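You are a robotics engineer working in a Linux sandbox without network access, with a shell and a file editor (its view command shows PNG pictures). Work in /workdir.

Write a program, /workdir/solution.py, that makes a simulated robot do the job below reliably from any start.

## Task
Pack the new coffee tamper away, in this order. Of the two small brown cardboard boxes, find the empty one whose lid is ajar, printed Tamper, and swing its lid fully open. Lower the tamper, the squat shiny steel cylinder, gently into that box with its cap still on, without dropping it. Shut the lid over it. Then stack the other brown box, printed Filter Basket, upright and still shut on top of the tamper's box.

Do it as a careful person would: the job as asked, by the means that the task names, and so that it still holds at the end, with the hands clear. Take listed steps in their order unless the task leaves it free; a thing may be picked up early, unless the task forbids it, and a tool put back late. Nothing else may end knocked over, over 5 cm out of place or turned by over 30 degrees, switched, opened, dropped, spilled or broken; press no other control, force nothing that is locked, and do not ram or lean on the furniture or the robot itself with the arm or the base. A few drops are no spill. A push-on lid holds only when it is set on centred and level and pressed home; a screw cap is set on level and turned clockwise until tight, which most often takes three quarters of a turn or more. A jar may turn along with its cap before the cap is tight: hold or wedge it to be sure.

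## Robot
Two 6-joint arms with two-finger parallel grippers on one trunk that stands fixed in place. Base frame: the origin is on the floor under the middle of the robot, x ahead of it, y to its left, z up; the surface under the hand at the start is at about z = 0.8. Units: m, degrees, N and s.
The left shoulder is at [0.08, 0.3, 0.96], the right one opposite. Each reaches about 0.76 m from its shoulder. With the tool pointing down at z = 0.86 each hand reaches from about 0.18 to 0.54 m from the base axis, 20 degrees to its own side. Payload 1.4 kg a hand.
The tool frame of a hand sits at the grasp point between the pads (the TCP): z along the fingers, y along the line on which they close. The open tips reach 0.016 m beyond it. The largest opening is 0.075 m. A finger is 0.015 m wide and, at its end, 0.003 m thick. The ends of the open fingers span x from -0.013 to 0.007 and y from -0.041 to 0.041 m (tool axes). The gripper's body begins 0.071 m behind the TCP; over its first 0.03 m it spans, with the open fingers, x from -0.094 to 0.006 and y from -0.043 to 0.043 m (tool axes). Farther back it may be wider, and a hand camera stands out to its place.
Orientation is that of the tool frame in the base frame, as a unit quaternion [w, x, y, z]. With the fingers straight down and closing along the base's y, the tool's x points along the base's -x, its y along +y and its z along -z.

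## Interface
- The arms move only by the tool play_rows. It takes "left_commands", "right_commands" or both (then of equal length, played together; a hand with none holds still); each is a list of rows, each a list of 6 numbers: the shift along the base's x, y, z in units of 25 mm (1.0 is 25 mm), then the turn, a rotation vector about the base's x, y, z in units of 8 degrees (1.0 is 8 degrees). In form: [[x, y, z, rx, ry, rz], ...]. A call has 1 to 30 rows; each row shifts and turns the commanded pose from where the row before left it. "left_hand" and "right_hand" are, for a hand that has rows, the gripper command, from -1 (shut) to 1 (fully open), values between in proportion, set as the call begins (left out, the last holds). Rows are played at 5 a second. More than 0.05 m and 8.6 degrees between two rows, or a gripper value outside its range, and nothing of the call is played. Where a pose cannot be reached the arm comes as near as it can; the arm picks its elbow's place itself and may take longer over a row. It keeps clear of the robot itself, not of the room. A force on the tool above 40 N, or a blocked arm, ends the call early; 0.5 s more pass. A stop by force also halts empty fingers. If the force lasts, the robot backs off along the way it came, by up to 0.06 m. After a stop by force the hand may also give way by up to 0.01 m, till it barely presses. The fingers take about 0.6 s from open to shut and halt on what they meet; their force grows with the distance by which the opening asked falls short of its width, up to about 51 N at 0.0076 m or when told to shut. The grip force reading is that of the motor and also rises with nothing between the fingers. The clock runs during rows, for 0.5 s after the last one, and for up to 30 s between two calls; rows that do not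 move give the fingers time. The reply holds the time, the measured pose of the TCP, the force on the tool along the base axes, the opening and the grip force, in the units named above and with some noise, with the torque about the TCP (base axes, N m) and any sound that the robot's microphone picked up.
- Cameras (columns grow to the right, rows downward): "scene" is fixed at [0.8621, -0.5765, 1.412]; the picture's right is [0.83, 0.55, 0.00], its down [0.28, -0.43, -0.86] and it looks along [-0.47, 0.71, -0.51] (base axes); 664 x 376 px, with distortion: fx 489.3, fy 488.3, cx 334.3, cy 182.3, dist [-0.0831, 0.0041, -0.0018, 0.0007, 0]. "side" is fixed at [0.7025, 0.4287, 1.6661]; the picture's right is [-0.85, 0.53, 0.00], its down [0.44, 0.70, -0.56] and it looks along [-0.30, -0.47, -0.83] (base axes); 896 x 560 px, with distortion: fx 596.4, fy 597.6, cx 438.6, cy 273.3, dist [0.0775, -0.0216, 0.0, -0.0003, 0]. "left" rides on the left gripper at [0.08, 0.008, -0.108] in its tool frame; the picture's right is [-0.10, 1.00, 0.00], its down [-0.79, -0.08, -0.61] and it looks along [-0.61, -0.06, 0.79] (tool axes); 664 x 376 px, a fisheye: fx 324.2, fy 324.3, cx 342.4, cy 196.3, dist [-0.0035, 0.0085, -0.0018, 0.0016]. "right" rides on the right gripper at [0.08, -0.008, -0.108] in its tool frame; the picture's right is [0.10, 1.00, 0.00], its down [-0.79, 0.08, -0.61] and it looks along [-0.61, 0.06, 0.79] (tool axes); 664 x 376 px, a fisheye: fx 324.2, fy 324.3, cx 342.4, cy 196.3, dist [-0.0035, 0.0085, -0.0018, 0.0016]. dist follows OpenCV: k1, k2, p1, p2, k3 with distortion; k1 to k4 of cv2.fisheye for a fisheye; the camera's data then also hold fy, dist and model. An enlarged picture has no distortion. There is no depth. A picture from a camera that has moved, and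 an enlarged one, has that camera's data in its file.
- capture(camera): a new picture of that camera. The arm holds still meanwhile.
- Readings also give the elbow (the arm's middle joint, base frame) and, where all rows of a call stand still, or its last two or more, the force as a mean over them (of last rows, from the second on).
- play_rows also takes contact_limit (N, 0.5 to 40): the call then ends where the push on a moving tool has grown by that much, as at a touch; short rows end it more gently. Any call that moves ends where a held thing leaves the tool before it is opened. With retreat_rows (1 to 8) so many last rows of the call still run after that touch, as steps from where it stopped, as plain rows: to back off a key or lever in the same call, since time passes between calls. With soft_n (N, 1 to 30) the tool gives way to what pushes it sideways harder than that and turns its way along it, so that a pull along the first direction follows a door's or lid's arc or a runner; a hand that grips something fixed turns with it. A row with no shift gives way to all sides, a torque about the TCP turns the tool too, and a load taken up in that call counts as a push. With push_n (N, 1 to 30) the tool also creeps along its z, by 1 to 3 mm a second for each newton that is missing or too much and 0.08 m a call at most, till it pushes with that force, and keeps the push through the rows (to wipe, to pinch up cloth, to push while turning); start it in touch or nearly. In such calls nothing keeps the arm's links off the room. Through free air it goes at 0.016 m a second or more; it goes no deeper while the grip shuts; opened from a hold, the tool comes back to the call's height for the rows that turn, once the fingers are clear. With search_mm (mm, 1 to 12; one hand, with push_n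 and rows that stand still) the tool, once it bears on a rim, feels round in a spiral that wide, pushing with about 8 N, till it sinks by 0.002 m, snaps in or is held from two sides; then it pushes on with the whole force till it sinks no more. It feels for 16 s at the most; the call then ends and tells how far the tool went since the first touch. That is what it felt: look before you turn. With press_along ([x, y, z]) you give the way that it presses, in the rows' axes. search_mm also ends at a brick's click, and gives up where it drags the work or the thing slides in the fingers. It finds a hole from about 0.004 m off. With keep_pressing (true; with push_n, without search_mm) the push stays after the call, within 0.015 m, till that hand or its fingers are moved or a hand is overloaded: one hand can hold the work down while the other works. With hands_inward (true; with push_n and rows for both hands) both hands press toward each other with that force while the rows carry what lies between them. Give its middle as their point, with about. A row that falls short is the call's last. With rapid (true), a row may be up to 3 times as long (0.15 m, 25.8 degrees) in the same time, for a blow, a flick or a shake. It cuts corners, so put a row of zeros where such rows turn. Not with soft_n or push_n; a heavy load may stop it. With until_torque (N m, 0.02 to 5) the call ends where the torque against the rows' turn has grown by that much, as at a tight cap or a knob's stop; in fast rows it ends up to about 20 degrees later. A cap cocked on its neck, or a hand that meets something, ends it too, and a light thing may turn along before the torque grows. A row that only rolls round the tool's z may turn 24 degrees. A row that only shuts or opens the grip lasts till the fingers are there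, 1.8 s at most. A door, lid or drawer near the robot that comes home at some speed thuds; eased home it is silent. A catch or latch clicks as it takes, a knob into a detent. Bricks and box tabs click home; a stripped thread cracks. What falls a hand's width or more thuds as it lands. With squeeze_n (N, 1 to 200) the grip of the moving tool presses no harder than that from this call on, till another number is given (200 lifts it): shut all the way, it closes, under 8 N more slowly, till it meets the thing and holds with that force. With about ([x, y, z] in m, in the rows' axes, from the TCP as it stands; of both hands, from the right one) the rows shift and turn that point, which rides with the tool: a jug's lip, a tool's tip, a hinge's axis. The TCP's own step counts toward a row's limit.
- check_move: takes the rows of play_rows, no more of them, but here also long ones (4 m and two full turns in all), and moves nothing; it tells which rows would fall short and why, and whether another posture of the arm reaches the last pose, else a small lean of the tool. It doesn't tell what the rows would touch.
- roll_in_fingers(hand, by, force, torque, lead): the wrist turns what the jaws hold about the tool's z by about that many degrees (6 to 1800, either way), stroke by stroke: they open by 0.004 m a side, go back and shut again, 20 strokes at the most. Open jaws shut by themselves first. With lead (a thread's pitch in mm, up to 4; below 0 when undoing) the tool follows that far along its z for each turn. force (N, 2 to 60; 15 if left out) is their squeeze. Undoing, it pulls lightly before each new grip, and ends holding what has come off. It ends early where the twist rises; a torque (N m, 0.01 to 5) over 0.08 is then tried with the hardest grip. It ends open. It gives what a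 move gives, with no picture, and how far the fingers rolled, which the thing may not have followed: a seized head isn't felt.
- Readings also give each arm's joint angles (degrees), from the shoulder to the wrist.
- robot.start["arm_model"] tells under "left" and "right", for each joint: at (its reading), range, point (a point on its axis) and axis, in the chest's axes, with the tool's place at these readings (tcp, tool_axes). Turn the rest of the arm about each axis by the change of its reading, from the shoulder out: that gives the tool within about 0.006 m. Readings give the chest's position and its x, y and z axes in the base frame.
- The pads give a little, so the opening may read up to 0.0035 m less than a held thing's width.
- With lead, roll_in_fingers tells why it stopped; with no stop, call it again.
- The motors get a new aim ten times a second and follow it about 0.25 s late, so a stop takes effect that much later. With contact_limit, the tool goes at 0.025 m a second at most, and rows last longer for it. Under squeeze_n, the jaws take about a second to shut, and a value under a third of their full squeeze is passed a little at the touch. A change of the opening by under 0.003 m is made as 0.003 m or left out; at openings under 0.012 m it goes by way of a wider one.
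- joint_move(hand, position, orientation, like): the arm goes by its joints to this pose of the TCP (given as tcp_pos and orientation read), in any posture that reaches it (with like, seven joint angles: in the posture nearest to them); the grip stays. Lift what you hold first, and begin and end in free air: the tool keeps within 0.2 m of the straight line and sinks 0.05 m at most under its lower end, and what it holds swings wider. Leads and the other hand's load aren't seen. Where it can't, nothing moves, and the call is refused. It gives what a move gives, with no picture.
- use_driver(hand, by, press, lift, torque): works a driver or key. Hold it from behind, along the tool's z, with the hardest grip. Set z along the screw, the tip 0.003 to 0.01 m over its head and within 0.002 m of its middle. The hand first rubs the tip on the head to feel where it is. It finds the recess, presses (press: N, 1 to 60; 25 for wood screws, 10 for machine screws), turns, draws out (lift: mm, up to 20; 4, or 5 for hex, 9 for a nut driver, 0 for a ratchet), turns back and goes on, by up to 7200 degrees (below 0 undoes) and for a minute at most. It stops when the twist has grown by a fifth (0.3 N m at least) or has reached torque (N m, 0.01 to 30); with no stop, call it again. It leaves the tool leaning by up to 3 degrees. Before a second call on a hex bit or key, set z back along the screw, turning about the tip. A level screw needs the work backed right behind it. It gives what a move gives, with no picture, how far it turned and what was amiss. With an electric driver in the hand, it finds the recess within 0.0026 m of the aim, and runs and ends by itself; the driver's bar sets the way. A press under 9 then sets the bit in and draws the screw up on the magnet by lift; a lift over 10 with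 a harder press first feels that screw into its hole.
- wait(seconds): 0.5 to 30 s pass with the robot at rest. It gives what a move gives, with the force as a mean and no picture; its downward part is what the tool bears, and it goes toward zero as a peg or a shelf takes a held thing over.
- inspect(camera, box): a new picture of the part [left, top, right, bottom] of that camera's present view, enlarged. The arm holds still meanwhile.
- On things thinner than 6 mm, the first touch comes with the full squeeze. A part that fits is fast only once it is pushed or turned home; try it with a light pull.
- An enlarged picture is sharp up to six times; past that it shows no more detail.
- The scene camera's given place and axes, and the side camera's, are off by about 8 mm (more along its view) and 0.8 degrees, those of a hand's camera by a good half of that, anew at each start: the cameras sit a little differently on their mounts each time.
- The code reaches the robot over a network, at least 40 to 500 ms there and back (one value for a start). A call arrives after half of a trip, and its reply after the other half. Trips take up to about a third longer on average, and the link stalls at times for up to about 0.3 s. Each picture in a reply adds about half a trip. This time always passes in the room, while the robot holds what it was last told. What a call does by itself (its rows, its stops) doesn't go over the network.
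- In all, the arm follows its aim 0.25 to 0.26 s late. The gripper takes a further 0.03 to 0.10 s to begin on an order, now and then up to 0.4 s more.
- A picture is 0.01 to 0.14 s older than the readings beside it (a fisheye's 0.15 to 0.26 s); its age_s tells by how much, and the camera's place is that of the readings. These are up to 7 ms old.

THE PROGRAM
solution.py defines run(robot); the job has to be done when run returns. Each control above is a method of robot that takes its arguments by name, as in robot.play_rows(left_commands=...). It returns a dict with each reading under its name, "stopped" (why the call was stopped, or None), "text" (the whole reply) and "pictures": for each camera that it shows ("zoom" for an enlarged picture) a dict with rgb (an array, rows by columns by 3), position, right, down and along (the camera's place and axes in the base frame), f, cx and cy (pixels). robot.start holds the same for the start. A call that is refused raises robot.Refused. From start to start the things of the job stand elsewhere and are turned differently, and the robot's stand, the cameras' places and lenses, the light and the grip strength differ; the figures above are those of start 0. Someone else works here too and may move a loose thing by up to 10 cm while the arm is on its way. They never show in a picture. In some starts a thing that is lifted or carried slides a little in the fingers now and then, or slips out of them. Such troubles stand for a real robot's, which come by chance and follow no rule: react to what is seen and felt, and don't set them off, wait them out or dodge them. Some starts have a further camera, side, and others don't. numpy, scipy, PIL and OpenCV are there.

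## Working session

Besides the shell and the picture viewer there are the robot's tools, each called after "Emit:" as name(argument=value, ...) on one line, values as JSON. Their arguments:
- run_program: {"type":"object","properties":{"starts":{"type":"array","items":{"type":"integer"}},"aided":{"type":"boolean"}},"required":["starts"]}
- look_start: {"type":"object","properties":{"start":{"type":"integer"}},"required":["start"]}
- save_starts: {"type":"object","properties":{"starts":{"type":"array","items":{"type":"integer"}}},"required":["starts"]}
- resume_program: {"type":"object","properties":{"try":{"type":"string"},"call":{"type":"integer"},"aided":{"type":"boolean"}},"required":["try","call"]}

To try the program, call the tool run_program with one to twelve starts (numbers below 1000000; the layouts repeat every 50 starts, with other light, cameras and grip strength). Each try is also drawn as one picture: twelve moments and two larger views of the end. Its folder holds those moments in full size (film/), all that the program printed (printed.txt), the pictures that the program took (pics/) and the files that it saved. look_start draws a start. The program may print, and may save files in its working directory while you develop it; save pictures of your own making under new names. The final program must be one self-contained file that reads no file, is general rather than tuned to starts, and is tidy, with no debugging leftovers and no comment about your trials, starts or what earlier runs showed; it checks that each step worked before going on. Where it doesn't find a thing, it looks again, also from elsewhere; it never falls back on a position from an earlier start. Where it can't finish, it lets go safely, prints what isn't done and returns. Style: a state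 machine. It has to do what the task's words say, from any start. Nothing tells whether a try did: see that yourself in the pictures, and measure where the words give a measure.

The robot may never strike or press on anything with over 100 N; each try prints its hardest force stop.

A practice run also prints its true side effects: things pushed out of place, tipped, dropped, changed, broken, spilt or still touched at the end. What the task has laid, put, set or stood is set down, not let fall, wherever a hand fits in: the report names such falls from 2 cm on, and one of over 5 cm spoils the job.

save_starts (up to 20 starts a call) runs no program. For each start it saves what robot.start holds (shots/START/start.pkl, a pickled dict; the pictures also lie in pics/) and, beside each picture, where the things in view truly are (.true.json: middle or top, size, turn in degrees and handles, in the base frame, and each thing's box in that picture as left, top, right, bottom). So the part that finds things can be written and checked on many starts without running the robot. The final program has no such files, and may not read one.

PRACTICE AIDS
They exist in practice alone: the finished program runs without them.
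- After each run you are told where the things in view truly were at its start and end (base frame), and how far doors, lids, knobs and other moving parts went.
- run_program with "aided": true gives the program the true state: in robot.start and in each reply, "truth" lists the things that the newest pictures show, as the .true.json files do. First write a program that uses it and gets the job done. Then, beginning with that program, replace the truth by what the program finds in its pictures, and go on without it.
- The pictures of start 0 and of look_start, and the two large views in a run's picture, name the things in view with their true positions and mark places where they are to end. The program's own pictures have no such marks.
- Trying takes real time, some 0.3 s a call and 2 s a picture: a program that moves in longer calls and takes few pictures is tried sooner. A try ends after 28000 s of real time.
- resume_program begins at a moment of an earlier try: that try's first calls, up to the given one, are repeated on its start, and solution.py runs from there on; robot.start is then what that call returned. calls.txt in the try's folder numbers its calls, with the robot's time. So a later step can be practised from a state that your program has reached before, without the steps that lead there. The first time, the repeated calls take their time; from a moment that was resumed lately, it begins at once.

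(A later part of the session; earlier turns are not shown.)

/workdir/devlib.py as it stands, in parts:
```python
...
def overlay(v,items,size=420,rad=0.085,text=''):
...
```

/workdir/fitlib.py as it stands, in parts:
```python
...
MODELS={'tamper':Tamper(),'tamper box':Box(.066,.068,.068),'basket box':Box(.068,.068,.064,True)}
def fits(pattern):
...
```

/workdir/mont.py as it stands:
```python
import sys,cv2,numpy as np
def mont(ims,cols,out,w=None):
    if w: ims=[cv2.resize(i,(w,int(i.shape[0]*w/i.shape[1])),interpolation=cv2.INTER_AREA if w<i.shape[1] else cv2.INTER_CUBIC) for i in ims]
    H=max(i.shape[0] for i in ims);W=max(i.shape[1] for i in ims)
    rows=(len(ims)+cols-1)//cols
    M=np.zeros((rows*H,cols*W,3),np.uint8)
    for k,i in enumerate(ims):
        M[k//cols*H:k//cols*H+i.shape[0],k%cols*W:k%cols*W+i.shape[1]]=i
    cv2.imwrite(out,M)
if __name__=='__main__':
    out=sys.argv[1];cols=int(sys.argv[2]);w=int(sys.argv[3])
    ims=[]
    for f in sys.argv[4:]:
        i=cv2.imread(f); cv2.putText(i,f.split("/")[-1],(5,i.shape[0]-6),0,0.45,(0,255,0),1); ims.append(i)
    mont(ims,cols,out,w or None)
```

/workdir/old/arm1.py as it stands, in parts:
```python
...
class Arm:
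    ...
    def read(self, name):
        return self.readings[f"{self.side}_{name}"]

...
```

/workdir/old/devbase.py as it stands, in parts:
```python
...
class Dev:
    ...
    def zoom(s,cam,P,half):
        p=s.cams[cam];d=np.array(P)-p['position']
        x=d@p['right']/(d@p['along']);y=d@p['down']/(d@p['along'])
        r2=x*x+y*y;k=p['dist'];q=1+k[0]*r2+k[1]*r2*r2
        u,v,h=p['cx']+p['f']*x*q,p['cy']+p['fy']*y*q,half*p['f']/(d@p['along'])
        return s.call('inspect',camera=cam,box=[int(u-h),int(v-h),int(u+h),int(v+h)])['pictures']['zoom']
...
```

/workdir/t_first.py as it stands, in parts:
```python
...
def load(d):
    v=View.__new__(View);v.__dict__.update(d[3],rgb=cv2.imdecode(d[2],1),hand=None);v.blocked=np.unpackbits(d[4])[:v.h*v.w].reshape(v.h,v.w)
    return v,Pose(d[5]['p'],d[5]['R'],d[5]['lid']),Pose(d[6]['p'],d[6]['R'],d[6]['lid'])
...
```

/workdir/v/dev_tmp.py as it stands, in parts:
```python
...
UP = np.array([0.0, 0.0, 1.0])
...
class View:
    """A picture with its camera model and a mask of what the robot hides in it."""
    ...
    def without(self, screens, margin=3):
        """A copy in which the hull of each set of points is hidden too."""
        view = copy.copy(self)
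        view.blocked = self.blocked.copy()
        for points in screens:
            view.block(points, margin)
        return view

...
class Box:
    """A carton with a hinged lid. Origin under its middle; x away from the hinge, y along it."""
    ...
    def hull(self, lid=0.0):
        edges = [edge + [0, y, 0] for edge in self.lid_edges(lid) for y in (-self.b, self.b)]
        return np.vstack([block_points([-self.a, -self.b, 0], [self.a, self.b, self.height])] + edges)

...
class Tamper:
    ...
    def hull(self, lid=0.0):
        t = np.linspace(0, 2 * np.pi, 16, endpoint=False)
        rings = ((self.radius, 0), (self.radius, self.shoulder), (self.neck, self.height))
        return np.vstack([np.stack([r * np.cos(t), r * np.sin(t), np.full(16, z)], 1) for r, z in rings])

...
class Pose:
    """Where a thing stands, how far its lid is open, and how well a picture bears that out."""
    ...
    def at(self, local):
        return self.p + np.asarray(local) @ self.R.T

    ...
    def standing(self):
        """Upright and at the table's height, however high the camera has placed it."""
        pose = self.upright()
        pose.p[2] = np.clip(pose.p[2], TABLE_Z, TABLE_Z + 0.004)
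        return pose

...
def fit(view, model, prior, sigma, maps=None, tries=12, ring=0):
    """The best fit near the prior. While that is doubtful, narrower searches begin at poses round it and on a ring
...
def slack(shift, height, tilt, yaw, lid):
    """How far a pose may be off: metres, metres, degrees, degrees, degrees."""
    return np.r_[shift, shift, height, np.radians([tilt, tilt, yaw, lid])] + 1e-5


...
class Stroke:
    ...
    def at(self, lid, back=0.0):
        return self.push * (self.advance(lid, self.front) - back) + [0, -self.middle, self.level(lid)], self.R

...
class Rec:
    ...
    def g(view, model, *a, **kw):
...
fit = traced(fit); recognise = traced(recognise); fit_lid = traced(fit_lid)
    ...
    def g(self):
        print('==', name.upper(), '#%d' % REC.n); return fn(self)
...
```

```bash
cd /workdir && cat src/vision.py
```

```text
# ---------------------------------------------------------------- pictures

BINS = 12
STEP, DARKER, RIDGE = range(3)      # kinds of edge: any step, one to darker along the normal, a light line
LID_FLUSH, LID_SHUT, LID_RAISED, LID_AJAR, LID_OPEN, LID_STOP = np.radians([3.5, 8, 28, 45, 144, 150])


class View:
    """A picture with its camera model and a mask of what the robot hides in it."""

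    def __init__(self, pic, mount=None, hand=None):
        self.rgb, self.hand = pic["rgb"], hand
        self.h, self.w = self.rgb.shape[:2]
        self.R = Rot.from_matrix(np.array([pic["right"], pic["down"], pic["along"]]).T).as_matrix()
        self.p = np.array(pic["position"], float)
        if mount is not None:
            self.p = self.p + self.R @ mount[:3]
            self.R = self.R @ rotvec(mount[3:])
        self.f = np.array([pic["f"], pic.get("fy", pic["f"])])
        self.c = np.array([pic["cx"], pic["cy"]])
        self.fisheye = pic.get("model") == "fisheye"
        self.k = np.r_[pic.get("dist", []), np.zeros(5)][:5]
        self.blocked = np.zeros((self.h, self.w), np.uint8)

    def pixels(self, P):
        C = (P - self.p) @ self.R
        k = self.k
        if self.fisheye:
            r = np.hypot(C[..., 0], C[..., 1]) + 1e-12
            t = np.arctan2(r, C[..., 2])
            t2 = t * t
            s = t * (1 + t2 * (k[0] + t2 * (k[1] + t2 * (k[2] + t2 * k[3])))) / r
            xy = C[..., :2] * s[..., None]
        else:
            z = np.maximum(C[..., 2], 1e-3)
            x, y = C[..., 0] / z, C[..., 1] / z
            r2 = np.minimum(x * x + y * y, 1.5)
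            s = 1 + r2 * (k[0] + r2 * (k[1] + r2 * k[4]))
            xy = np.stack([x * s + 2 * k[2] * x * y + k[3] * (r2 + 2 * x * x),
                           y * s + k[2] * (r2 + 2 * y * y) + 2 * k[3] * x * y], -1)
        return xy * self.f + self.c

    def scale(self, point):
        """Pixels per metre at this point."""
        d = point - self.p
        return self.f[0] / (np.linalg.norm(d) if self.fisheye else max(d @ self.R[:, 2], 0.02))

    def normals(self, P, T):
        uv = self.pixels(P)
        t = self.pixels(P + 1e-4 * T) - uv
        t /= np.linalg.norm(t, axis=-1, keepdims=True) + 1e-12
        return uv, np.stack([-t[..., 1], t[..., 0]], -1)

    def block(self, points, margin=3):
        """Marks the hull of these points as hidden."""
        if ((points - self.p) @ self.R[:, 2]).min() > 0.01:
            hull = cv2.convexHull(np.clip(self.pixels(points), -4000, 4000).round().astype(np.int32))
            cv2.fillConvexPoly(self.blocked, hull, 1)
            cv2.polylines(self.blocked, [hull], True, 1, 2 * margin + 1)

    def without(self, screens, margin=3):
        """A copy in which the hull of each set of points is hidden too."""
        view = copy.copy(self)
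        view.blocked = self.blocked.copy()
        for points in screens:
            view.block(points, margin)
        return view

    def shows(self, uv):
        u, v = uv[..., 0], uv[..., 1]
        inside = (u > 3) & (u < self.w - 4) & (v > 3) & (v < self.h - 4)
        free = self.blocked[np.clip(v, 0, self.h - 1).astype(int), np.clip(u, 0, self.w - 1).astype(int)] == 0
        return inside & free

    def sample(self, image, P):
        """The image's values at these points, and which of the points are in sight."""
        uv = self.pixels(P)
        u, v = (np.clip(uv[..., i], 0, size - 1).round().astype(int) for i, size in enumerate((self.w, self.h)))
        return image[v, u], self.shows(uv)

    @cached_property
    def features(self):
        return features(self.rgb, 0.9)

    @cached_property
    def hues(self):
        """Green and blue against red, measured from the table top's own hue."""
        im = cv2.GaussianBlur(self.rgb.astype(np.float32), (0, 0), 1.3) + 3
        hue = im[..., 1:] / im[..., :1]
        found, shown = self.sample(hue, GRID[WORK_AREA])
        found = found[shown] if shown.sum() > 50 else hue.reshape(-1, 2)
        wood = np.median(found[found[:, 0] <= np.median(found[:, 0])], 0)
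        return ((hue / wood - 1) * (0.5, 0.22)).transpose(2, 0, 1)

    @cached_property
    def bare(self):
        green, blue = self.hues
        return (abs(green - 0.43 * blue) < 0.05) & (blue < 0.19)

    @cached_property
    def cardboard(self):
        green, blue = self.hues
        return (green - 0.43 * blue > 0.045) & (green - 0.7 * blue > 0.03) & (blue < 0.38)


def features(rgb, blur):
    """Lightness and two hues, as logarithms so that shade hardly changes their steps."""
    im = cv2.GaussianBlur(rgb.astype(np.float32), (0, 0), blur)
    r, g, b = im[..., 0], im[..., 1], im[..., 2]
    return np.dstack([np.log(0.4 * r + 0.5 * g + 0.1 * b + 14),
                      2.2 * np.log((g + 10) / (r + 18)),
                      0.8 * np.log((b + 25) / (g + 25))])


def lookup(image, uv):
    uv = uv.astype(np.float32)
    flat = uv.reshape(-1, uv.shape[-2], 2)
    out = cv2.remap(image, flat[..., 0], flat[..., 1], cv2.INTER_LINEAR, borderMode=cv2.BORDER_REPLICATE)
    return out.reshape(uv.shape[:-1] + image.shape[2:])


def find_edges(feat, uv, n, reach, kind):
    """Offset along each normal to the likeliest edge of its kind, and that edge's strength."""
    s = np.arange(-reach - 2.5, reach + 2.51, 0.5)
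    t = np.stack([-n[:, 1], n[:, 0]], 1)
    line = uv[:, None] + s[None, :, None] * n[:, None]
    profile = sum(lookup(feat, line + k * t[:, None]) for k in (-3, -1.5, 0, 1.5, 3)) / 5
    step = (profile[:, 6:-2] - profile[:, 2:-6]) / 2
    light = profile[..., 0]
    ridge = np.maximum(light[:, 4:-4] - (light[:, :-8] + light[:, 8:]) / 2, 0) * 0.7
    g = np.linalg.norm(step, axis=2)
    g = np.where((kind == RIDGE)[:, None], ridge, g)
    g = np.where((kind == DARKER)[:, None] & (step[..., 0] > 0), 0, g)
    s = s[5:-5]
    a, b, c = g[:, :-2], g[:, 1:-1], g[:, 2:]
    merit = np.where((b >= a) & (b > c), np.sqrt(b) * np.exp(-0.7 * (s / reach) ** 2), 0)
    i, j = np.arange(len(uv)), merit.argmax(1)
    a, b, c, found = a[i, j], b[i, j], c[i, j], merit[i, j] > 0
    offset = s[j] + 0.25 * (a - c) / np.minimum(a - 2 * b + c, -1e-9)
    return np.where(found, offset, 0), np.where(found, b, 0)


class EdgeMaps:
    """How near an edge of each direction is, around a point of a view and at several widths."""

    def __init__(self, view, point, radius, pixel=0.001):
        scale = view.scale(point)
        self.zoom = min(1.0, 1 / (pixel * scale))
        self.per_metre = scale * self.zoom
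        centre = view.pixels(point)
        size = np.array([view.w, view.h])
        self.corner = np.clip(centre - radius * scale, 0, size - 16).astype(int)
        end = np.clip(centre + radius * scale, self.corner + 16, size).astype(int)
        crop = np.s_[self.corner[1]:end[1], self.corner[0]:end[0]]
        rgb = cv2.resize(view.rgb[crop], None, fx=self.zoom, fy=self.zoom, interpolation=cv2.INTER_AREA)
        free = cv2.resize(1 - view.blocked[crop], rgb.shape[1::-1], interpolation=cv2.INTER_NEAREST)
        feat = features(rgb, 0.7)
        gx, gy = cv2.Sobel(feat, -1, 1, 0) / 8, cv2.Sobel(feat, -1, 0, 1) / 8
        x, y = np.meshgrid(np.arange(-5, 6), np.arange(-5, 6))
        self.sharp = []
        for angle in np.arange(BINS) * np.pi / BINS:
            c, s = np.cos(angle), np.sin(angle)
            along = np.exp(-(x * c + y * s) ** 2 / 0.7 - (y * c - x * s) ** 2 / 14).astype(np.float32)
            slope = cv2.filter2D(gx * np.float32(c) + gy * np.float32(s), -1, along / along.sum())
            across = np.linalg.norm(slope, axis=2)
            other = np.linalg.norm(gy * np.float32(c) - gx * np.float32(s), axis=2)
            e = np.maximum(across - 0.6 * cv2.GaussianBlur(other, (0, 0), 1.5) - 0.004, 0)
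            self.sharp.append(e / (e + 0.03) * free)
        self.free, self.levels = free, {}

    def level(self, width):
        if width not in self.levels:
            maps = [cv2.GaussianBlur(cv2.dilate(m, disc(width)), (0, 0), 0.5 + 0.6 * width) for m in self.sharp]
            maps = [m - 0.6 * cv2.blur(m, (8 * width + 13,) * 2) for m in maps]
            neutral = 0.12
            self.levels[width] = np.pad(np.where(self.free > 0, maps, neutral), ((0, 0), (1, 1), (1, 1)),
                                        constant_values=neutral).astype(np.float32)
        return self.levels[width]

    def score(self, uv, n, width):
        maps = self.level(width)
        bins = np.round(np.arctan2(n[..., 1], n[..., 0]) / np.pi * BINS).astype(int) % BINS
        at = (uv - self.corner + 0.5) * self.zoom + 1
        u = np.clip(at[..., 0], 0, maps.shape[2] - 1).astype(int)
        v = np.clip(at[..., 1], 0, maps.shape[1] - 1).astype(int)
        return maps[bins, v, u].mean(-1)


# ---------------------------------------------------------------- models of the things

def segment(a, b, kind=STEP, trim=0.003, step=0.004):
    """Points along a straight edge, with their direction and kind."""
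    length = np.linalg.norm(b - a)
    trim = min(trim, length / 4)
    s = np.linspace(trim, length - trim, max(2, round(length / step - 1e-6)))
    return a + s[:, None] * (b - a) / length, np.tile((b - a) / length, (len(s), 1)), np.full(len(s), kind)


def behind_panels(P, eye, panels):
    """Which of the points a rectangle (corner, side, side) hides from the eye."""
    hidden = np.zeros(len(P), bool)
    ray = unit(eye - P)
    for o, u, v, n in panels:
        gap, slope = (o - P) @ n, ray @ n
        along = gap / np.where(abs(slope) < 1e-6, 1e-6, slope)
        Q = P + along[:, None] * ray - o
        a, b = Q @ u / (u @ u), Q @ v / (v @ v)
        hidden |= (along > 0) & (abs(gap) > 0.0016) & (abs(a - 0.5) < 0.51) & (abs(b - 0.5) < 0.51)
    return hidden


def from_block(*beyond):
    """Signed distance from a block, given how far the points lie beyond its faces along each axis."""
    beyond = np.array(beyond)
    return np.linalg.norm(np.maximum(beyond, 0), axis=0) + np.minimum(beyond.max(0), 0)


def peaks(score, least, count):
    """Places on the table where a score over GRID is highest, best first."""
    score = np.where(WORK_AREA, score, -1).astype(np.float32)
    top = (score >= cv2.dilate(score, disc(9))) & (score > least)
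    places = []
    for place in GRID[top][np.argsort(-score[top])]:
        if all(np.linalg.norm(place - other) > 0.045 for other in places):
            places.append(place)
    return places[:count]


class Box:
    """A carton with a hinged lid. Origin under its middle; x away from the hinge, y along it."""

    WALL, FLAP = 0.0015, 0.014
    trust = 0.55        # the least merit of a fit that is believed where the thing was expected

    def __init__(self, depth, width, height, shut=False):
        self.size, self.shut = (depth, width, height), shut
        self.a, self.b, self.height = depth / 2, width / 2, height
        self.hinge = np.array([-self.a + 0.0005, 0, height + 0.001])
        self.lid_length = depth - 0.002
        self.yaws = np.radians(np.arange(0, 90 if shut else 360, 22.5))

    def seat(self, inside):
        """Where a thing stands in this box or on it."""
        return (0.002 if inside else self.height + 0.002) * UP

    def lid_edges(self, lid):
        """The middles of the lid's fold and of its flap's free edge."""
        fold = self.hinge + self.lid_length * np.array([np.cos(lid), 0, np.sin(lid)])
        return fold, fold + self.FLAP * np.array([np.sin(lid), 0, -np.cos(lid)])

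    def panels(self, lid):
        """The four walls, the lid and its flap, each as corner, side, side and outward normal."""
        a, b = self.a, self.b
        foot = np.array([[a, -b, 0], [a, b, 0], [-a, b, 0], [-a, -b, 0]])
        normals = np.array([[1.0, 0, 0], [0, 1, 0], [-1, 0, 0], [0, -1, 0]])
        top = (self.height + self.WALL * self.shut) * UP
        fold, edge = self.lid_edges(lid)
        side, slim = np.array([0, b, 0]), np.array([0, b - 0.002, 0])
        return [(foot[i], foot[(i + 1) % 4] - foot[i], top, normals[i]) for i in range(4)] + [
            (self.hinge - side, 2 * side, fold - self.hinge, unit(fold - edge)),
            (fold - slim, 2 * slim, edge - fold, unit(fold - self.hinge))]

    def outline(self, eye, lid):
        """Points on the edges, their directions and kinds, and which of them the eye sees.
        Under a wide open lid the rim is lit, and its inner edge is the plainest."""
        panels, lines, wide = self.panels(lid), [], lid > np.pi / 2
        facing = [unit(eye - corner) @ normal > 0.03 for corner, _, _, normal in panels[:4]]
        for i, (p, along, top, normal) in enumerate(panels[:4]):
            inner = wide or facing[i] and i != 2 and not self.shut
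            rim = p + top + inner * (0.0005 * (i == 2) * (UP - normal) - self.WALL * normal)
            lines.append((rim + along, rim, DARKER if wide else STEP))
            if facing[i]:
                lines.append((p, p + along, STEP))
            if facing[i] or facing[i - 1]:
                lines.append((p, p + top, STEP))
        if not self.shut:
            (p, across, out, normal), (q, slim, flap, _) = panels[4:]
            p, q = (p, q) + wide * 0.001 * (1.2 * normal - unit(out))
            lines += [(a, b, STEP) for a, b in (
                (p, p + out), (p + across, p + across + out), (p + out, p + across + out),
                (q + flap + 0.05 * slim, q + flap + 0.95 * slim),
                (q, q + 0.8 * flap), (q + slim, q + slim + 0.8 * flap))]
        P, T, kind = map(np.concatenate, zip(*itertools.starmap(segment, lines)))
        return P, T, kind, ~behind_panels(P, eye, panels[:4] if self.shut else panels)

    def likeness(self, view, pose):
        """The share of its outside that has the colour of cardboard, less that of its surroundings."""
        eye, panels = pose.local(view.p), self.panels(pose.lid)
        steps = block_points([0.1, 0.1, 0], [0.9, 0.9, 0], 5)[::5]
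        P = np.vstack([corner + steps @ np.array([u, v, normal]) for corner, u, v, normal in panels[:5]])
        *walls, lid = (unit(eye - corner) @ normal for corner, _, _, normal in panels[:5])
        P = P[np.repeat(np.r_[walls, abs(lid)] > 0.1, len(steps))]
        inside, shown = view.sample(view.cardboard, pose.at(P[~behind_panels(P, eye, panels)]))
        angles = np.linspace(0, 2 * np.pi, 32, endpoint=False)
        ring = np.stack([np.cos(angles), np.sin(angles), 0 * angles], 1) * 0.06 + 0.035 * UP
        around, free = view.sample(view.cardboard, pose.at(ring[~behind_panels(ring, eye, panels)]))
        return inside[shown].sum() / max(shown.sum(), 8) - 0.3 * around[free].sum() / max(free.sum(), 4)

    def distance(self, P, lid):
        x, y, z = P.T
        body = from_block(abs(x) - self.a, abs(y) - self.b, z - self.height - self.WALL)
        if self.shut:
            return body
        walls = np.maximum(body, -from_block(abs(x) - self.a + self.WALL, abs(y) - self.b + self.WALL, self.WALL - z))
        out = (P - self.hinge) @ [np.cos(lid), 0, np.sin(lid)]
        under = (P - self.hinge) @ [np.sin(lid), 0, -np.cos(lid)]
        return np.minimum.reduce([
            walls, from_block(abs(out - self.lid_length / 2) - self.lid_length / 2, abs(y) - self.b, abs(under)),
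            from_block(abs(out - self.lid_length), abs(y) - self.b, abs(under - self.FLAP / 2) - self.FLAP / 2)])

    def hull(self, lid=0.0):
        edges = [edge + [0, y, 0] for edge in self.lid_edges(lid) for y in (-self.b, self.b)]
        return np.vstack([block_points([-self.a, -self.b, 0], [self.a, self.b, self.height])] + edges)

    def screens(self, lid):
        """Convex parts that hide what lies behind them."""
        if self.shut:
            return [self.hull()]
        return [np.array([corner, corner + u, corner + u + v, corner + v]) for corner, u, v, _ in self.panels(lid)]

    @staticmethod
    def candidates(view):
        """Places where a box-sized patch of cardboard shows."""
        card, shown = (m.astype(np.float32) for m in view.sample(view.cardboard, GRID + 0.05 * UP))
        inner = disc(6).astype(np.float32)
        ring = (disc(17) - np.pad(disc(13), 4)).astype(np.float32)
        share = [cv2.filter2D(card * shown, -1, k) / np.maximum(cv2.filter2D(shown, -1, k), 0.6 * k.sum())
                 for k in (inner, ring)]
        return peaks(cv2.GaussianBlur(share[0] - share[1], (0, 0), 2), 0.3, 5)


class Tamper:
    """The tamper standing on its cap, narrow end up. Origin under its middle; its methods match those of Box."""

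    height, radius, neck, shoulder = 0.065, 0.029, 0.0245, 0.050
    yaws = [0.0]
    trust = 0.48
    RINGS = ((0.0245, 0.065, STEP), (0.0248, 0.051, DARKER), (0.0288, 0.024, RIDGE), (0.0283, 0.0005, STEP))

    def outline(self, eye, lid):
        heading, distance = np.arctan2(eye[1], eye[0]), max(np.hypot(eye[0], eye[1]), 0.03)
        parts = []
        for radius, z, kind in self.RINGS:
            whole = z == self.height and eye[2] > z + 0.01
            span = np.pi * 47 / 48 if whole else 0.92 * np.arccos(radius / distance)
            t = heading + np.linspace(-span, span, 48 if whole else 20)
            P = np.stack([radius * np.cos(t), radius * np.sin(t), np.full(len(t), z)], 1)
            kind = STEP if kind == DARKER and eye[2] < z + 0.25 * distance else kind
            parts.append((P, np.stack([np.sin(t), -np.cos(t), 0 * t], 1), np.full(len(t), kind)))
        for radius, low, high in ((self.radius, 0.002, 0.045), (self.neck, 0.054, self.height)):
            for side in (-1, 1):
                t = heading + side * np.arccos(radius / distance)
                at = radius * np.array([np.cos(t), np.sin(t), 0])
                parts.append(segment(at + low * UP, at + high * UP, STEP, 0.001))
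        P, T, kind = (np.concatenate(x) for x in zip(*parts))
        return P, T, kind, np.ones(len(P), bool)

    def likeness(self, view, pose):
        """Its sides mirror the table; its top and shoulder do not."""
        eye = pose.local(view.p)
        t = np.arctan2(eye[1], eye[0]) + np.linspace(-0.9, 0.9, 25)
        P = np.stack([0.0268 * np.cos(t), 0.0268 * np.sin(t), np.full(len(t), 0.0485)], 1)
        if unit(eye - self.height * UP)[2] > 0.25:
            P = np.vstack([P, block_points([-0.014, -0.014, self.height], [0.014, 0.014, self.height], 5)[::5]])
        bare, shown = view.sample(view.bare, pose.at(P))
        return (shown & ~bare).sum() / max(shown.sum(), 8)

    def distance(self, P, lid):
        r, z = np.hypot(P[:, 0], P[:, 1]), P[:, 2]
        return np.minimum(from_block(r - self.radius, z - self.shoulder), from_block(r - self.neck, z - self.height))

    def hull(self, lid=0.0):
        t = np.linspace(0, 2 * np.pi, 16, endpoint=False)
        rings = ((self.radius, 0), (self.radius, self.shoulder), (self.neck, self.height))
        return np.vstack([np.stack([r * np.cos(t), r * np.sin(t), np.full(16, z)], 1) for r, z in rings])

    def screens(self, lid):
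        return [self.hull()]

    def candidates(self, view):
        """Places where its outline lies on edges and its top differs from the table."""
        maps = EdgeMaps(view, GRID[80, 120], 2.0, 0.0015)
        bare, shown = view.sample(view.bare, GRID + self.height * UP)
        top = cv2.filter2D((shown & ~bare).astype(np.float32), -1, disc(4) / disc(4).sum())
        likely, score = (top > 0.6) & WORK_AREA, np.zeros(top.shape)
        for i in range(0, len(GRID), 10):
            for j in range(0, GRID.shape[1], 10):
                tile = np.s_[i:i + 10, j:j + 10]
                if likely[tile].any():
                    places = GRID[tile][likely[tile]]
                    uv, n, _, J = linearise(view, self, Pose(places.mean(0)))
                    moved = uv + np.tensordot(places - places.mean(0), J[:3], 1)
                    score[tile][likely[tile]] = maps.score(moved, n, 1)
        return peaks(score, 0.1, 6)


# ---------------------------------------------------------------- fitting models to pictures

class Pose:
    """Where a thing stands, how far its lid is open, and how well a picture bears that out."""

    def __init__(self, p, R=np.eye(3), lid=0.0):
        self.p, self.R, self.lid = np.array(p, float), R, lid
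        self.support = self.lid_support = self.seen = self.merit = 0.0
        self.hand = None        # where the tool was, if a hand's camera saw it
        self.change = None      # how it was moved from the pose that it stems from

    @property
    def yaw(self):
        return np.arctan2(self.R[1, 0], self.R[0, 0])

    @property
    def rank(self):
        """An open box has all the edges of a shut one and more, so a raised lid counts by how well it shows."""
        return self.merit + 0.5 * (self.lid_support - 0.5) * (self.lid > LID_RAISED)

    def at(self, local):
        return self.p + np.asarray(local) @ self.R.T

    def local(self, point):
        return (point - self.p) @ self.R

    def tool(self, local):
        """A tool pose given in this thing's frame, in the base frame.
        A lean that stems from the hand's being askew turns the tool, but not its way there."""
        return (self if self.hand is None else self.upright()).at(local[0]), self.R @ local[1]

    def upright(self):
        """Without the lean that an error in the camera's direction lends it."""
        turn = rotvec(np.cross(self.R[:, 2], UP) / np.sinc(math.acos(min(self.R[2, 2], 1.0)) / np.pi))
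        pivot = self.at([0, 0, 0.06]) if self.hand is None else self.hand
        return Pose(pivot + turn @ (self.p - pivot), turn @ self.R, self.lid)

    def standing(self):
        """Upright and at the table's height, however high the camera has placed it."""
        pose = self.upright()
        pose.p[2] = np.clip(pose.p[2], TABLE_Z, TABLE_Z + 0.004)
        return pose

    def moved(self, x):
        """Shifted by x[:3], turned about its top by x[3:6], the lid by x[6]."""
        pivot, turn = self.at([0, 0, 0.06]), rotvec(x[3:6])
        pose = Pose(pivot + turn @ (self.p - pivot) + x[:3], turn @ self.R, self.lid + x[6])
        pose.change = x
        return pose


def linearise(view, model, pose):
    """The model's visible edge points in the picture, and how they move with the pose."""
    eye = pose.local(view.p)
    P, T, kind, visible = model.outline(eye, pose.lid)
    swung = model.outline(eye, pose.lid + 1e-4)[0]
    P, T, kind, swung = P[visible], T[visible], kind[visible], swung[visible]
    world = pose.at(P)
    uv, n = view.normals(world, T @ pose.R.T)
    arm = world - pose.at([0, 0, 0.06])
    shifted = [world + 1e-4 * e for e in np.eye(3)] + [world + 1e-4 * np.cross(e, arm) for e in np.eye(3)]
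    J = (view.pixels(np.array(shifted + [pose.at(swung)])) - uv) / 1e-4
    return uv, n, kind, J


def search(view, model, prior, sigma, maps):
    """The pose near the prior whose outline lies best on the picture's edges, by narrowing samples."""
    rng = np.random.default_rng(0)
    mean, cov = np.zeros(7), np.diag(sigma ** 2)
    first = int(np.clip(0.35 * sigma[:3].max() * maps.per_metre, 1, 5))
    for width in np.linspace(first, 0.6, 8).round().astype(int):
        uv, n, _, J = linearise(view, model, prior.moved(mean))
        x = rng.multivariate_normal(mean, cov, 2500 if width == first else 900)
        moved = uv + ((x - mean) @ J.reshape(7, -1)).reshape(len(x), -1, 2)
        merit = maps.score(moved, n, width) - 0.003 * ((x / sigma) ** 2).sum(1)
        best = x[np.argsort(-merit)[:25]]
        mean = best[:8].mean(0)
        cov = 0.7 * (best - mean).T @ (best - mean) / len(best) + 0.15 * cov + np.diag((0.03 * sigma) ** 2)
    return mean


def refine(view, model, prior, sigma, x):
    """Least squares on the nearest edges, beginning at the prior moved by x."""
    per_mm = view.scale(prior.at([0, 0, 0.05])) / 1000
    for reach_mm in (2.5, 1.8, 1.2, 1.2):
        reach = max(reach_mm * per_mm, 1.0 + reach_mm / 2)
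        uv, n, kind, J = linearise(view, model, prior.moved(x))
        shown = view.shows(uv)
        if shown.sum() < 12:
            return prior.moved(x)
        offset, strength = find_edges(view.features, uv[shown], n[shown], reach, kind[shown])
        A = (J[:, shown] * n[shown]).sum(2).T
        noise = max(0.5 * per_mm, 0.8)
        trust = strength ** 2 / (strength ** 2 + 0.03 ** 2) / noise ** 2
        dx = np.zeros(7)
        for _ in range(5):
            w = trust / (1 + ((offset - A @ dx) / (0.35 * reach)) ** 2)
            H = A.T @ (w[:, None] * A) + np.diag(sigma ** -2.0)
            dx = np.linalg.solve(H, A.T @ (w * offset) - x / sigma ** 2)
        x = x + dx
    pose = prior.moved(x)
    match = np.exp(-0.5 * ((offset - A @ dx) / (1.1 * noise)) ** 2) * trust * noise ** 2
    on_lid = abs(J[6, shown]).sum(1) > 0.01
    pose.support = float(match.mean())
    pose.lid_support = float((match[on_lid].sum() + 2) / (on_lid.sum() + 4))
    pose.seen = float(shown.mean())
    pose.merit = pose.support * min(1.0, pose.seen / 0.3) * min(1.0, pose.lid_support / 0.42)
    pose.hand = view.hand
    return pose


def fit(view, model, prior, sigma, maps=None, tries=12, ring=0):
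    """The best fit near the prior. While that is doubtful, narrower searches begin at poses round it and on a ring
    farther out. Last come poses nearer to the camera and farther, as a thin wall's two edges look alike."""
    def worth(pose):
        return pose.merit + 0.5 * pose.lid_support - 0.007 * ((pose.change / sigma) ** 2).sum()

    maps = maps or EdgeMaps(view, prior.at([0, 0, 0.05]), 0.1 + 3 * sigma[:3].max())
    fits = [refine(view, model, prior, sigma, x) for x in (search(view, model, prior, sigma, maps), np.zeros(7))]
    starts = 0.8 * np.random.default_rng(0).normal(size=(tries + ring, 7))
    for count, x in enumerate(starts[tries:]):
        x[:] = np.r_[2.1 * about_z(2.4 * count)[:2, 0], 0.6 * x[2:]]
    for x in starts * sigma:
        if max(pose.support for pose in fits) > model.trust + 0.14:
            break
        fits.append(refine(view, model, prior, sigma, x + search(view, model, prior.moved(x), sigma / 2, maps)))
    x, ray = max(fits, key=worth).change, np.r_[unit(prior.at([0, 0, 0.06]) - view.p), np.zeros(4)]
    fits += [refine(view, model, prior, sigma, x + by * sigma[2] * ray) for by in (-0.65, 0.65, -1.3, 1.3)[:tries]]
    return max(fits, key=worth)


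def recognise(view, model, place, yaws, lids):
    """The best fit near a place, at any of the yaws. Further lids are tried only while it is doubtful and,
    unless the yaw is known, only if something like the thing shows there."""
    sigma = slack(0.012, 0.008, 3 if view.fisheye else 1, 8, 6)
    maps, fits = EdgeMaps(view, place + 0.05 * UP, 0.14), []
    for lid in lids:
        for yaw in yaws:
            fits.append(fit(view, model, Pose(place, about_z(yaw), lid), sigma, maps, 3 // len(yaws)))
            fits[-1].merit *= model.likeness(view, fits[-1]) * min(fits[-1].seen / 0.6, 1)
        best = max(fits, key=lambda pose: pose.rank)
        if best.rank > 0.72 or len(yaws) > 1 and max(pose.support for pose in fits) < 0.45:
            break
    return best


def fit_lid(view, model, pose):
    """The best fit of a box that should be shut, with its lid free and its hinge on any side."""
    model, maps = Box(*model.size), EdgeMaps(view, pose.at(0.05 * UP), 0.12)
    priors = [Pose(pose.p, pose.R @ about_z(turn), lid)
              for turn in np.radians([0, 90, 180, 270]) for lid in (0, 0.2, 0.45)]
    fits = [fit(view, model, prior, slack(0.004, 0.004, 2, 2, 6), maps, 0) for prior in priors]
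    return max(fits, key=lambda seen: seen.support + 0.5 * seen.lid_support)


def slack(shift, height, tilt, yaw, lid):
    """How far a pose may be off: metres, metres, degrees, degrees, degrees."""
    return np.r_[shift, shift, height, np.radians([tilt, tilt, yaw, lid])] + 1e-5
```

```bash
cd /workdir && cat fitlib.py; sed -n 1,60p devlib.py; cat ed.py; for d in runs/049_*; do echo $d; grep -B2 overhang $d/out.txt | cut -c1-190; done
```

```text
import pickle,glob,sys,os,json
for f in('head','vision','arm'):exec(open(f'src/{f}.py').read())
MODELS={'tamper':Tamper(),'tamper box':Box(.066,.068,.068),'basket box':Box(.068,.068,.064,True)}
def fits(pattern):
    for r in sorted(glob.glob(pattern)):
        if not os.path.exists(r+'/fits.pkl'):continue
        log,st=pickle.load(open(r+'/log.pkl','rb'));F=pickle.load(open(r+'/fits.pkl','rb'))
        files=sorted(glob.glob(r+'/pics/*.png'))
        meta={}
        for f in files:
            j=json.load(open(f[:-4]+'.json'));meta.setdefault(tuple(np.round(j['position'],4))+(round(j['f'],1),),[]).append(f)
        for i,f in enumerate(F):
            name,k,s,pics=log[f['n']-1]
            if not pics:continue
            c,pic=list(pics.items())[-1] if name!='play_rows' else (None,None)
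            if pic is None:continue
            fs=meta.get(tuple(np.round(pic['position'],4))+(round(pic['f'],1),))
            if not fs:continue
            fn=min(fs,key=lambda x:abs(int(os.path.basename(x)[:3])-f['n']))
            v=View(dict(pic,rgb=cv2.imread(fn)[:,:,::-1].copy()));v.p,v.R=f['cam']
            if v.blocked.shape!=f['shape']:continue
            v.blocked=np.unpackbits(f['blocked'])[:np.prod(f['shape'])].reshape(f['shape'])
            p=Pose(f['p'],f['R'],f['lid']);p.merit=f['merit']
            yield r[5:],i,f,c,v,p
import json,glob,pickle,cv2,numpy as np
from mont import mont
def loadpic(f):
    p=json.load(open(f[:-4]+'.json'));p['rgb']=cv2.imread(f)[:,:,::-1].copy();return p
def quatR(q):
    from scipy.spatial.transform import Rotation as Rot
    return Rot.from_quat([q[1],q[2],q[3],q[0]]).as_matrix()
def overlay(v,items,size=420,rad=0.085,text=''):
    c=v.pixels(items[0][1].at([0,0,0.055]));r=rad*v.scale(items[0][1].at([0,0,0.055]));S=size/2/r
    M=np.array([[S,0,size/2-S*c[0]],[0,S,size/2-S*c[1]]])
    im=(255*(v.rgb[:,:,::-1]/255.)**0.75).astype(np.uint8);im[v.blocked>0]=im[v.blocked>0]*0.7+np.array([60,0,0])
    im=cv2.warpAffine(im,M,(size,size),flags=cv2.INTER_CUBIC)
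    for (m,p),col in zip(items,((0,255,0),(255,255,0),(255,0,255))):
        P,T,k,vis=m.outline(p.local(v.p),p.lid)
        for u in v.pixels(p.at(P[vis])): cv2.circle(im,tuple(((u@M[:,:2].T+M[:,2])*4).round().astype(int)),4,col,-1,cv2.LINE_AA,2)
    cv2.putText(im,text+' s%.2f v%.2f'%(items[0][1].support,items[0][1].seen),(3,14),0,0.45,(255,255,255),1)
    return im
def truth_pose(ns,T,name):
    Pose,az=ns['Pose'],ns['about_z'];t=T[name]
    if name=='coffee tamper': return Pose(np.r_[t['centre'][:2],t['foot_top_z'][1]-0.065])
    l=T.get(name+' lid',{})
    return Pose(np.r_[t['centre'][:2],t['foot_top_z'][0]],az(np.radians(t['yaw']+90)),np.radians(l.get('now',0)))
def sub(f,a,b):
    f='src/'+f+'.py';s=open(f).read(); assert s.count(a)==1,(f,s.count(a),a); open(f,'w').write(s.replace(a,b))
def between(f,a,b,new):
    f='src/'+f+'.py';s=open(f).read(); assert s.count(a)==1,(f,s.count(a),a); i=s.index(a); j=s.index(b,i+1) if b else len(s); open(f,'w').write(s[:i]+new+s[j:])
runs/049_start759
  f80 #233 fit basket box [ 562.  -219.4  858. ] yaw -87.0 tilt [-4.3  1.1] lid 0.0 m0.80 s0.80 l0.50 v0.64 ERR [ 11.5  -3.3 -13.1] y1.0 l0.0
  f81 #233 fit tamper box [ 567.2 -215.   787. ] yaw 92.4 tilt [-0.5 -0. ] lid 0.0 m0.78 s0.78 l0.50 v0.72 ERR [ 13.7  -2.  -13. ] y0.4 l0.0
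  overhang [-4.6 -4.5  0. ] | B[553, -213, 834]/0 L-0.0 [546, -215, 903]/3
--
  f82 #245 fit basket box [ 563.6 -201.5  866.3] yaw -96.4 tilt [ 6.  -2.4] lid 0.0 m0.73 s0.73 l0.50 v0.49 ERR [17.   6.  -5.1] y-8.4 l0.0
  f83 #245 fit tamper box [ 565.2 -206.2  797. ] yaw 87.3 tilt [ 5.1 -0. ] lid 0.0 m0.74 s0.74 l0.50 v0.49 ERR [17.5  6.8 -3.2] y-4.7 l0.0
  overhang [-7.8  4.8 -0. ] | B[553, -213, 834]/0 L-0.0 [553, -210, 903]/3
--
  f84 #258 fit basket box [ 574.6 -211.1  865.2] yaw -95.8 tilt [5.7 0.7] lid 0.0 m0.78 s0.78 l0.50 v0.49 ERR [16.6  3.6 -6.1] y-7.8 l0.0
  f85 #258 fit tamper box [ 568.  -208.2  795. ] yaw 92.0 tilt [0.2 0.6] lid 0.0 m0.78 s0.78 l0.50 v0.54 ERR [14.2  5.4 -5. ] y0.0 l0.0
  overhang [ 6.4 -3.6  0. ] | B[554, -213, 834]/0 L0.0 [564, -214, 903]/3
runs/049_start767
  f66 #194 fit basket box [ 374.6 -208.8  869.1] yaw -35.0 tilt [-0.8  0.6] lid 0.0 m0.85 s0.85 l0.50 v0.33 ERR [-6.2 -9.2 -0.9] y-0.0 l0.0
  f67 #194 fit tamper box [ 379.6 -214.   797.7] yaw 55.4 tilt [0.3 0. ] lid 0.0 m0.85 s0.85 l0.50 v0.53 ERR [ -7.1 -12.   -2.3] y-0.6 l0.0
  overhang [-5.3  5.2  0. ] | B[387, -202, 834]/0 L-0.0 [380, -199, 902]/2
--
  f70 #209 fit basket box [ 371.4 -223.   854.4] yaw -35.4 tilt [2.  1.7] lid 0.0 m0.80 s0.80 l0.50 v0.36 ERR [-11.5 -16.2 -14.7] y-0.4 l0.0
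  f71 #209 fit tamper box [ 371.8 -224.   783. ] yaw 55.2 tilt [0.5 0.2] lid 0.0 m0.86 s0.86 l0.50 v0.55 ERR [-14.7 -21.8 -17. ] y-0.8 l0.0
  overhang [-1.   0.8  0. ] | B[387, -202, 834]/0 L-0.0 [385, -205, 901]/0
runs/049_start770
  f60 #168 fit basket box [ 378.6 -103.9  865.9] yaw -7.6 tilt [-4.8  0.6] lid 0.0 m0.73 s0.73 l0.50 v0.48 ERR [-10.4 -17.2  -6.4] y0.4 l0.0
  f61 #168 fit tamper box [ 379.8 -104.5  795.9] yaw 85.2 tilt [-0.1 -0.1] lid 0.0 m0.85 s0.85 l0.50 v0.59 ERR [ -8.3 -16.6  -4.1] y1.2 l0.0
  overhang [-1.1  0.8 -0. ] | B[388, -88, 834]/0 L-0.0 [384, -86, 904]/4
runs/049_start780
  f77 #232 fit basket box [439.4  15.3 868.8] yaw 59.2 tilt [-3.3 -0.1] lid 0.0 m0.81 s0.81 l0.50 v0.72 ERR [-9.   9.2 -3.3] y0.2 l-0.1
  f78 #232 fit tamper box [436.   12.  798.9] yaw -28.3 tilt [ 0.8 -0.2] lid 0.0 m0.87 s0.87 l0.50 v0.42 ERR [-5.1  9.7 -1.1] y-0.3 l0.0
  overhang [ 2.3  3.6 -0. ] | B[442, 2, 834]/0 L-0.0 [445, 6, 904]/4
runs/049_start783
  f59 #165 fit basket box [489.5 -51.8 864.4] yaw -10.9 tilt [-3.8  1.3] lid 0.0 m0.74 s0.74 l0.50 v0.60 ERR [-7.5 -7.4 -7.7] y1.1 l0.0
  f60 #165 fit tamper box [477.2 -48.  794.2] yaw -9.8 tilt [0.4 0.1] lid 0.0 m0.84 s0.84 l0.50 v0.49 ERR [-5.4 -4.9 -5.8] y1.2 l0.0
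  overhang [11.8 -3.8  0. ] | B[483, -43, 834]/0 L-0.0 [493, -43, 904]/4
--
  f61 #175 fit basket box [481.3 -42.9 868.1] yaw -11.3 tilt [-4.2 -0.7] lid 0.0 m0.78 s0.78 l0.50 v0.61 ERR [-6.1 -4.5 -4.1] y0.7 l0.0
  f62 #175 fit tamper box [478.8 -45.  797.9] yaw -10.3 tilt [ 1.  -0.4] lid 0.0 m0.83 s0.83 l0.50 v0.53 ERR [-3.2 -2.4 -2.2] y-0.3 l0.0
  overhang [1.3 2.7 0. ] | B[483, -43, 834]/0 L-0.0 [483, -39, 904]/4
runs/049_start788
  f65 #179 fit basket box [ 382.2 -186.5  883.1] yaw 26.4 tilt [-1.5  4.7] lid 0.0 m0.93 s0.93 l0.50 v0.39 ERR [ 2.6 12.3 10.9] y0.4 l0.0
  f66 #179 fit tamper box [ 385.4 -188.4  812.3] yaw -61.1 tilt [2.1 0.5] lid 0.0 m0.80 s0.80 l0.50 v0.61 ERR [ 2.5 10.1 12.2] y-0.1 l0.0
  overhang [-5.7  1.3  0. ] | B[385, -198, 834]/0 L-0.0 [378, -194, 904]/5
runs/049_start796
  f73 #210 fit basket box [ 454.7 -201.2  876.5] yaw 51.9 tilt [-0.6  0.9] lid 0.0 m0.78 s0.78 l0.50 v0.56 ERR [-2.9 -7.2  6.5] y-0.1 l-0.3
  f74 #210 fit tamper box [ 443.  -199.4  804.1] yaw 142.4 tilt [-0.3 -0.3] lid 0.0 m0.73 s0.73 l0.50 v0.67 ERR [ -4.4 -13.7   4.1] y-0.6 l0.0
  overhang [12.2 -1.4  0. ] | B[447, -186, 834]/0 L-0.0 [457, -193, 902]/0
--
  f75 #220 fit basket box [ 446.5 -188.6  883.2] yaw 51.9 tilt [ 0.4 -0.1] lid 0.0 m0.81 s0.81 l0.50 v0.57 ERR [ 1.9  2.4 13.2] y-0.1 l-0.3
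  f76 #220 fit tamper box [ 447.3 -189.4  811.5] yaw 143.4 tilt [-1. -0.] lid 0.0 m0.75 s0.75 l0.50 v0.54 ERR [-0.8 -3.4 11.5] y1.4 l0.0
  overhang [0.4 0.9 0. ] | B[447, -186, 834]/0 L-0.0 [445, -191, 902]/0
runs/049_start798
  f58 #169 fit basket box [456.4 -94.1 869.1] yaw -43.5 tilt [-0.8  1.6] lid 0.0 m0.86 s0.86 l0.50 v0.50 ERR [ 4.5  0.5 -2.9] y-3.5 l0.0
  f59 #169 fit tamper box [458.2 -97.5 797.6] yaw 52.9 tilt [-0.6  0.3] lid 0.0 m0.87 s0.87 l0.50 v0.42 ERR [ 4.5 -2.2 -2.5] y-0.1 l0.0
  overhang [-1.1  3.   0. ] | B[453, -95, 834]/0 L-0.0 [451, -93, 904]/5
```

```bash
cd /workdir && cat > t_under2.py <<'E'
exec(open('fitlib.py').read())
from devlib import overlay
from mont import mont
BOX,BK=Box(.066,.068,.068,True),MODELS['basket box']
ims=[];E={}
cases=[]
for d in sorted(glob.glob('runs/049_*')):
    log,st=pickle.load(open(d+'/log.pkl','rb'))
    F=pickle.load(open(d+'/fits.pkl','rb'))
    for j,f in enumerate(F):
        n=f['n']
        if not(log[n-1][0]=='inspect' and f['name']=='tamper box' and F[j-1]['n']==n and F[j-1]['name']=='basket box' and f['fn']=='fit' and F[j-1]['fn']=='fit'):continue
        pic=log[n-1][3]['zoom']
        same=lambda p:abs(p['cx']-pic['cx'])<0.01 and abs(p['cy']-pic['cy'])<0.01
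        fn=sorted(x for x in glob.glob(d+'/pics/*zoom.png') if same(json.load(open(x[:-4]+'.json'))))
        fn=fn[0 if len(fn)==1 else sum(1 for l in log[:n-1] if l[0]=='inspect' and same(l[3]['zoom']))]
        z=View(dict(pic,rgb=cv2.imread(fn)[:,:,::-1].copy()));m=z.without([]);m.blocked=np.unpackbits(F[j-1]['blocked'])[:np.prod(f['shape'])].reshape(f['shape'])
        hb=[g for g in F[:j] if g['name']=='tamper box' and log[g['n']-1][0]!='inspect'][-1]
        hk=[g for g in F[:j] if g['name']=='basket box' and log[g['n']-1][0]!='inspect'][-1]
        b=Pose(hb['p'],hb['R']);h='left' if log[hb['n']-1][1].get('camera')=='left' else 'right';b.hand=np.array(log[hb['n']-1][2][h+'_tcp_pos'])
        T=f['truth'];rel=np.array(T['basket box']['centre'])-T['tamper box']['centre']
        cases.append((d[-3:],z,m,b.standing(),rel,T['basket box']['tilt']))
WIDE=slack(0.017, 0.015, 3, 6, 6)
def trial(name,masked,up,lo,show=False):
    errs=[]
    for r,z,m,b,rel,tilt in cases:
        v=m if masked else z
        k=fit(v,BK,Pose(b.p+0.07*UP,b.R),up);q=fit(v.without([k.at(BK.hull())]),BOX,Pose(k.p-0.07*UP,b.R),lo)
        e=1000*((k.at(0.033*UP)-q.at(0.034*UP))-rel)[:2];errs.append(np.linalg.norm(e))
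        if show:
            print(r,'true',(rel*1000).round(0),tilt,'err',e.round(1),'foot',(1000*(k.p-q.p)[:2]).round(1),'tilt %.1f %.1f'%tuple(np.degrees(np.arccos([k.R[2,2],q.R[2,2]]))),'s%.2f %.2f'%(k.merit,q.merit))
            ims.append(overlay(v,[(BOX,q),(BK,k)],320,0.11,r))
    print(name,np.round(errs,1),'rms %.1f'%np.sqrt(np.mean(np.square(errs))))
trial('asis',True,WIDE,slack(0.008,0.0015,1.5,4,0))
trial('upright',True,WIDE,slack(0.008,0.0015,0.5,4,0))
trial('up+tight',True,slack(0.017,0.015,2.5,3,0),slack(0.008,0.001,0.5,2,0))
trial('unmasked',False,WIDE,slack(0.008,0.0015,0.5,4,0))
trial('unm tight',False,slack(0.017,0.015,2.5,3,0),slack(0.008,0.001,0.5,2,0),True)
mont(ims,5,'v/m.png')
E
python3 t_under2.py
```

```text
asis [2.  1.1 1.8 3.1 4.1 5.6 0.8 2.1 3.  2.  1.9 1.8 6.2 6.2 2.1] rms 3.4
upright [2.  1.7 1.8 3.2 5.  5.5 0.8 2.  2.9 1.9 1.8 2.2 6.4 6.2 2. ] rms 3.5
up+tight [2.4 2.1 1.8 2.2 5.2 4.3 1.1 2.  3.2 2.1 2.  1.9 4.4 5.1 1.4] rms 3.0
unmasked [2.3 3.1 2.  1.1 0.3 5.  0.6 1.9 1.6 0.8 2.3 1.6 6.8 3.4 2.5] rms 2.9
759 true [-7. -2. 69.] 3 err [-0.4 -2.7] foot [-5.2 -4.4] tilt 4.3 0.4 s0.66 0.78
759 true [ 0.  3. 69.] 3 err [-0.9 -3.2] foot [1.  0.2] tilt 3.8 0.4 s0.64 0.88
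759 true [10. -1. 69.] 3 err [-0.1 -2.5] foot [11.9 -2.9] tilt 3.9 0.3 s0.60 0.83
767 true [-7.  3. 68.] 2 err [0.2 0.2] foot [-6.3  2.5] tilt 1.7 0.2 s0.61 0.85
767 true [-2. -3. 67.] 0 err [-0.1 -0.3] foot [-2.  -2.9] tilt 0.6 1.3 s0.55 0.89
767 true [-2. -3. 67.] 0 err [-0.1  2.3] foot [-1.6 -1. ] tilt 0.7 0.4 s0.58 0.71
770 true [-4.  2. 70.] 4 err [-0.7 -1.6] foot [-2.4 -0. ] tilt 3.7 0.4 s0.61 0.75
780 true [ 3.  4. 70.] 4 err [-1.8 -0.6] foot [3.1 3.4] tilt 3.2 0.1 s0.73 0.86
783 true [10.  0. 70.] 4 err [-0.1 -2.5] foot [12.6 -3. ] tilt 3.8 0.8 s0.63 0.78
783 true [ 0.  4. 70.] 4 err [-0.2 -1.3] foot [2.5 2.1] tilt 4.0 0.8 s0.68 0.81
788 true [-7.  4. 70.] 5 err [ 0.6 -2.1] foot [-6.3 -1.5] tilt 5.5 0.3 s0.51 0.79
788 true [-7.  4. 70.] 5 err [ 0.2 -0. ] foot [-6.2  0.8] tilt 5.6 0.8 s0.71 0.77
796 true [10. -7. 68.] 0 err [1.  4.4] foot [11.1 -3.2] tilt 1.1 0.3 s0.58 0.69
796 true [-2. -5. 68.] 0 err [1.5 2. ] foot [-0.5 -3.4] tilt 0.9 0.4 s0.59 0.79
798 true [-2.  2. 70.] 5 err [0.2 1.8] foot [-1.5  2.8] tilt 2.0 0.2 s0.66 0.81
unm tight [2.7 3.3 2.5 0.3 0.3 2.3 1.7 1.9 2.5 1.3 2.2 0.2 4.5 2.5 1.8] rms 2.3
```

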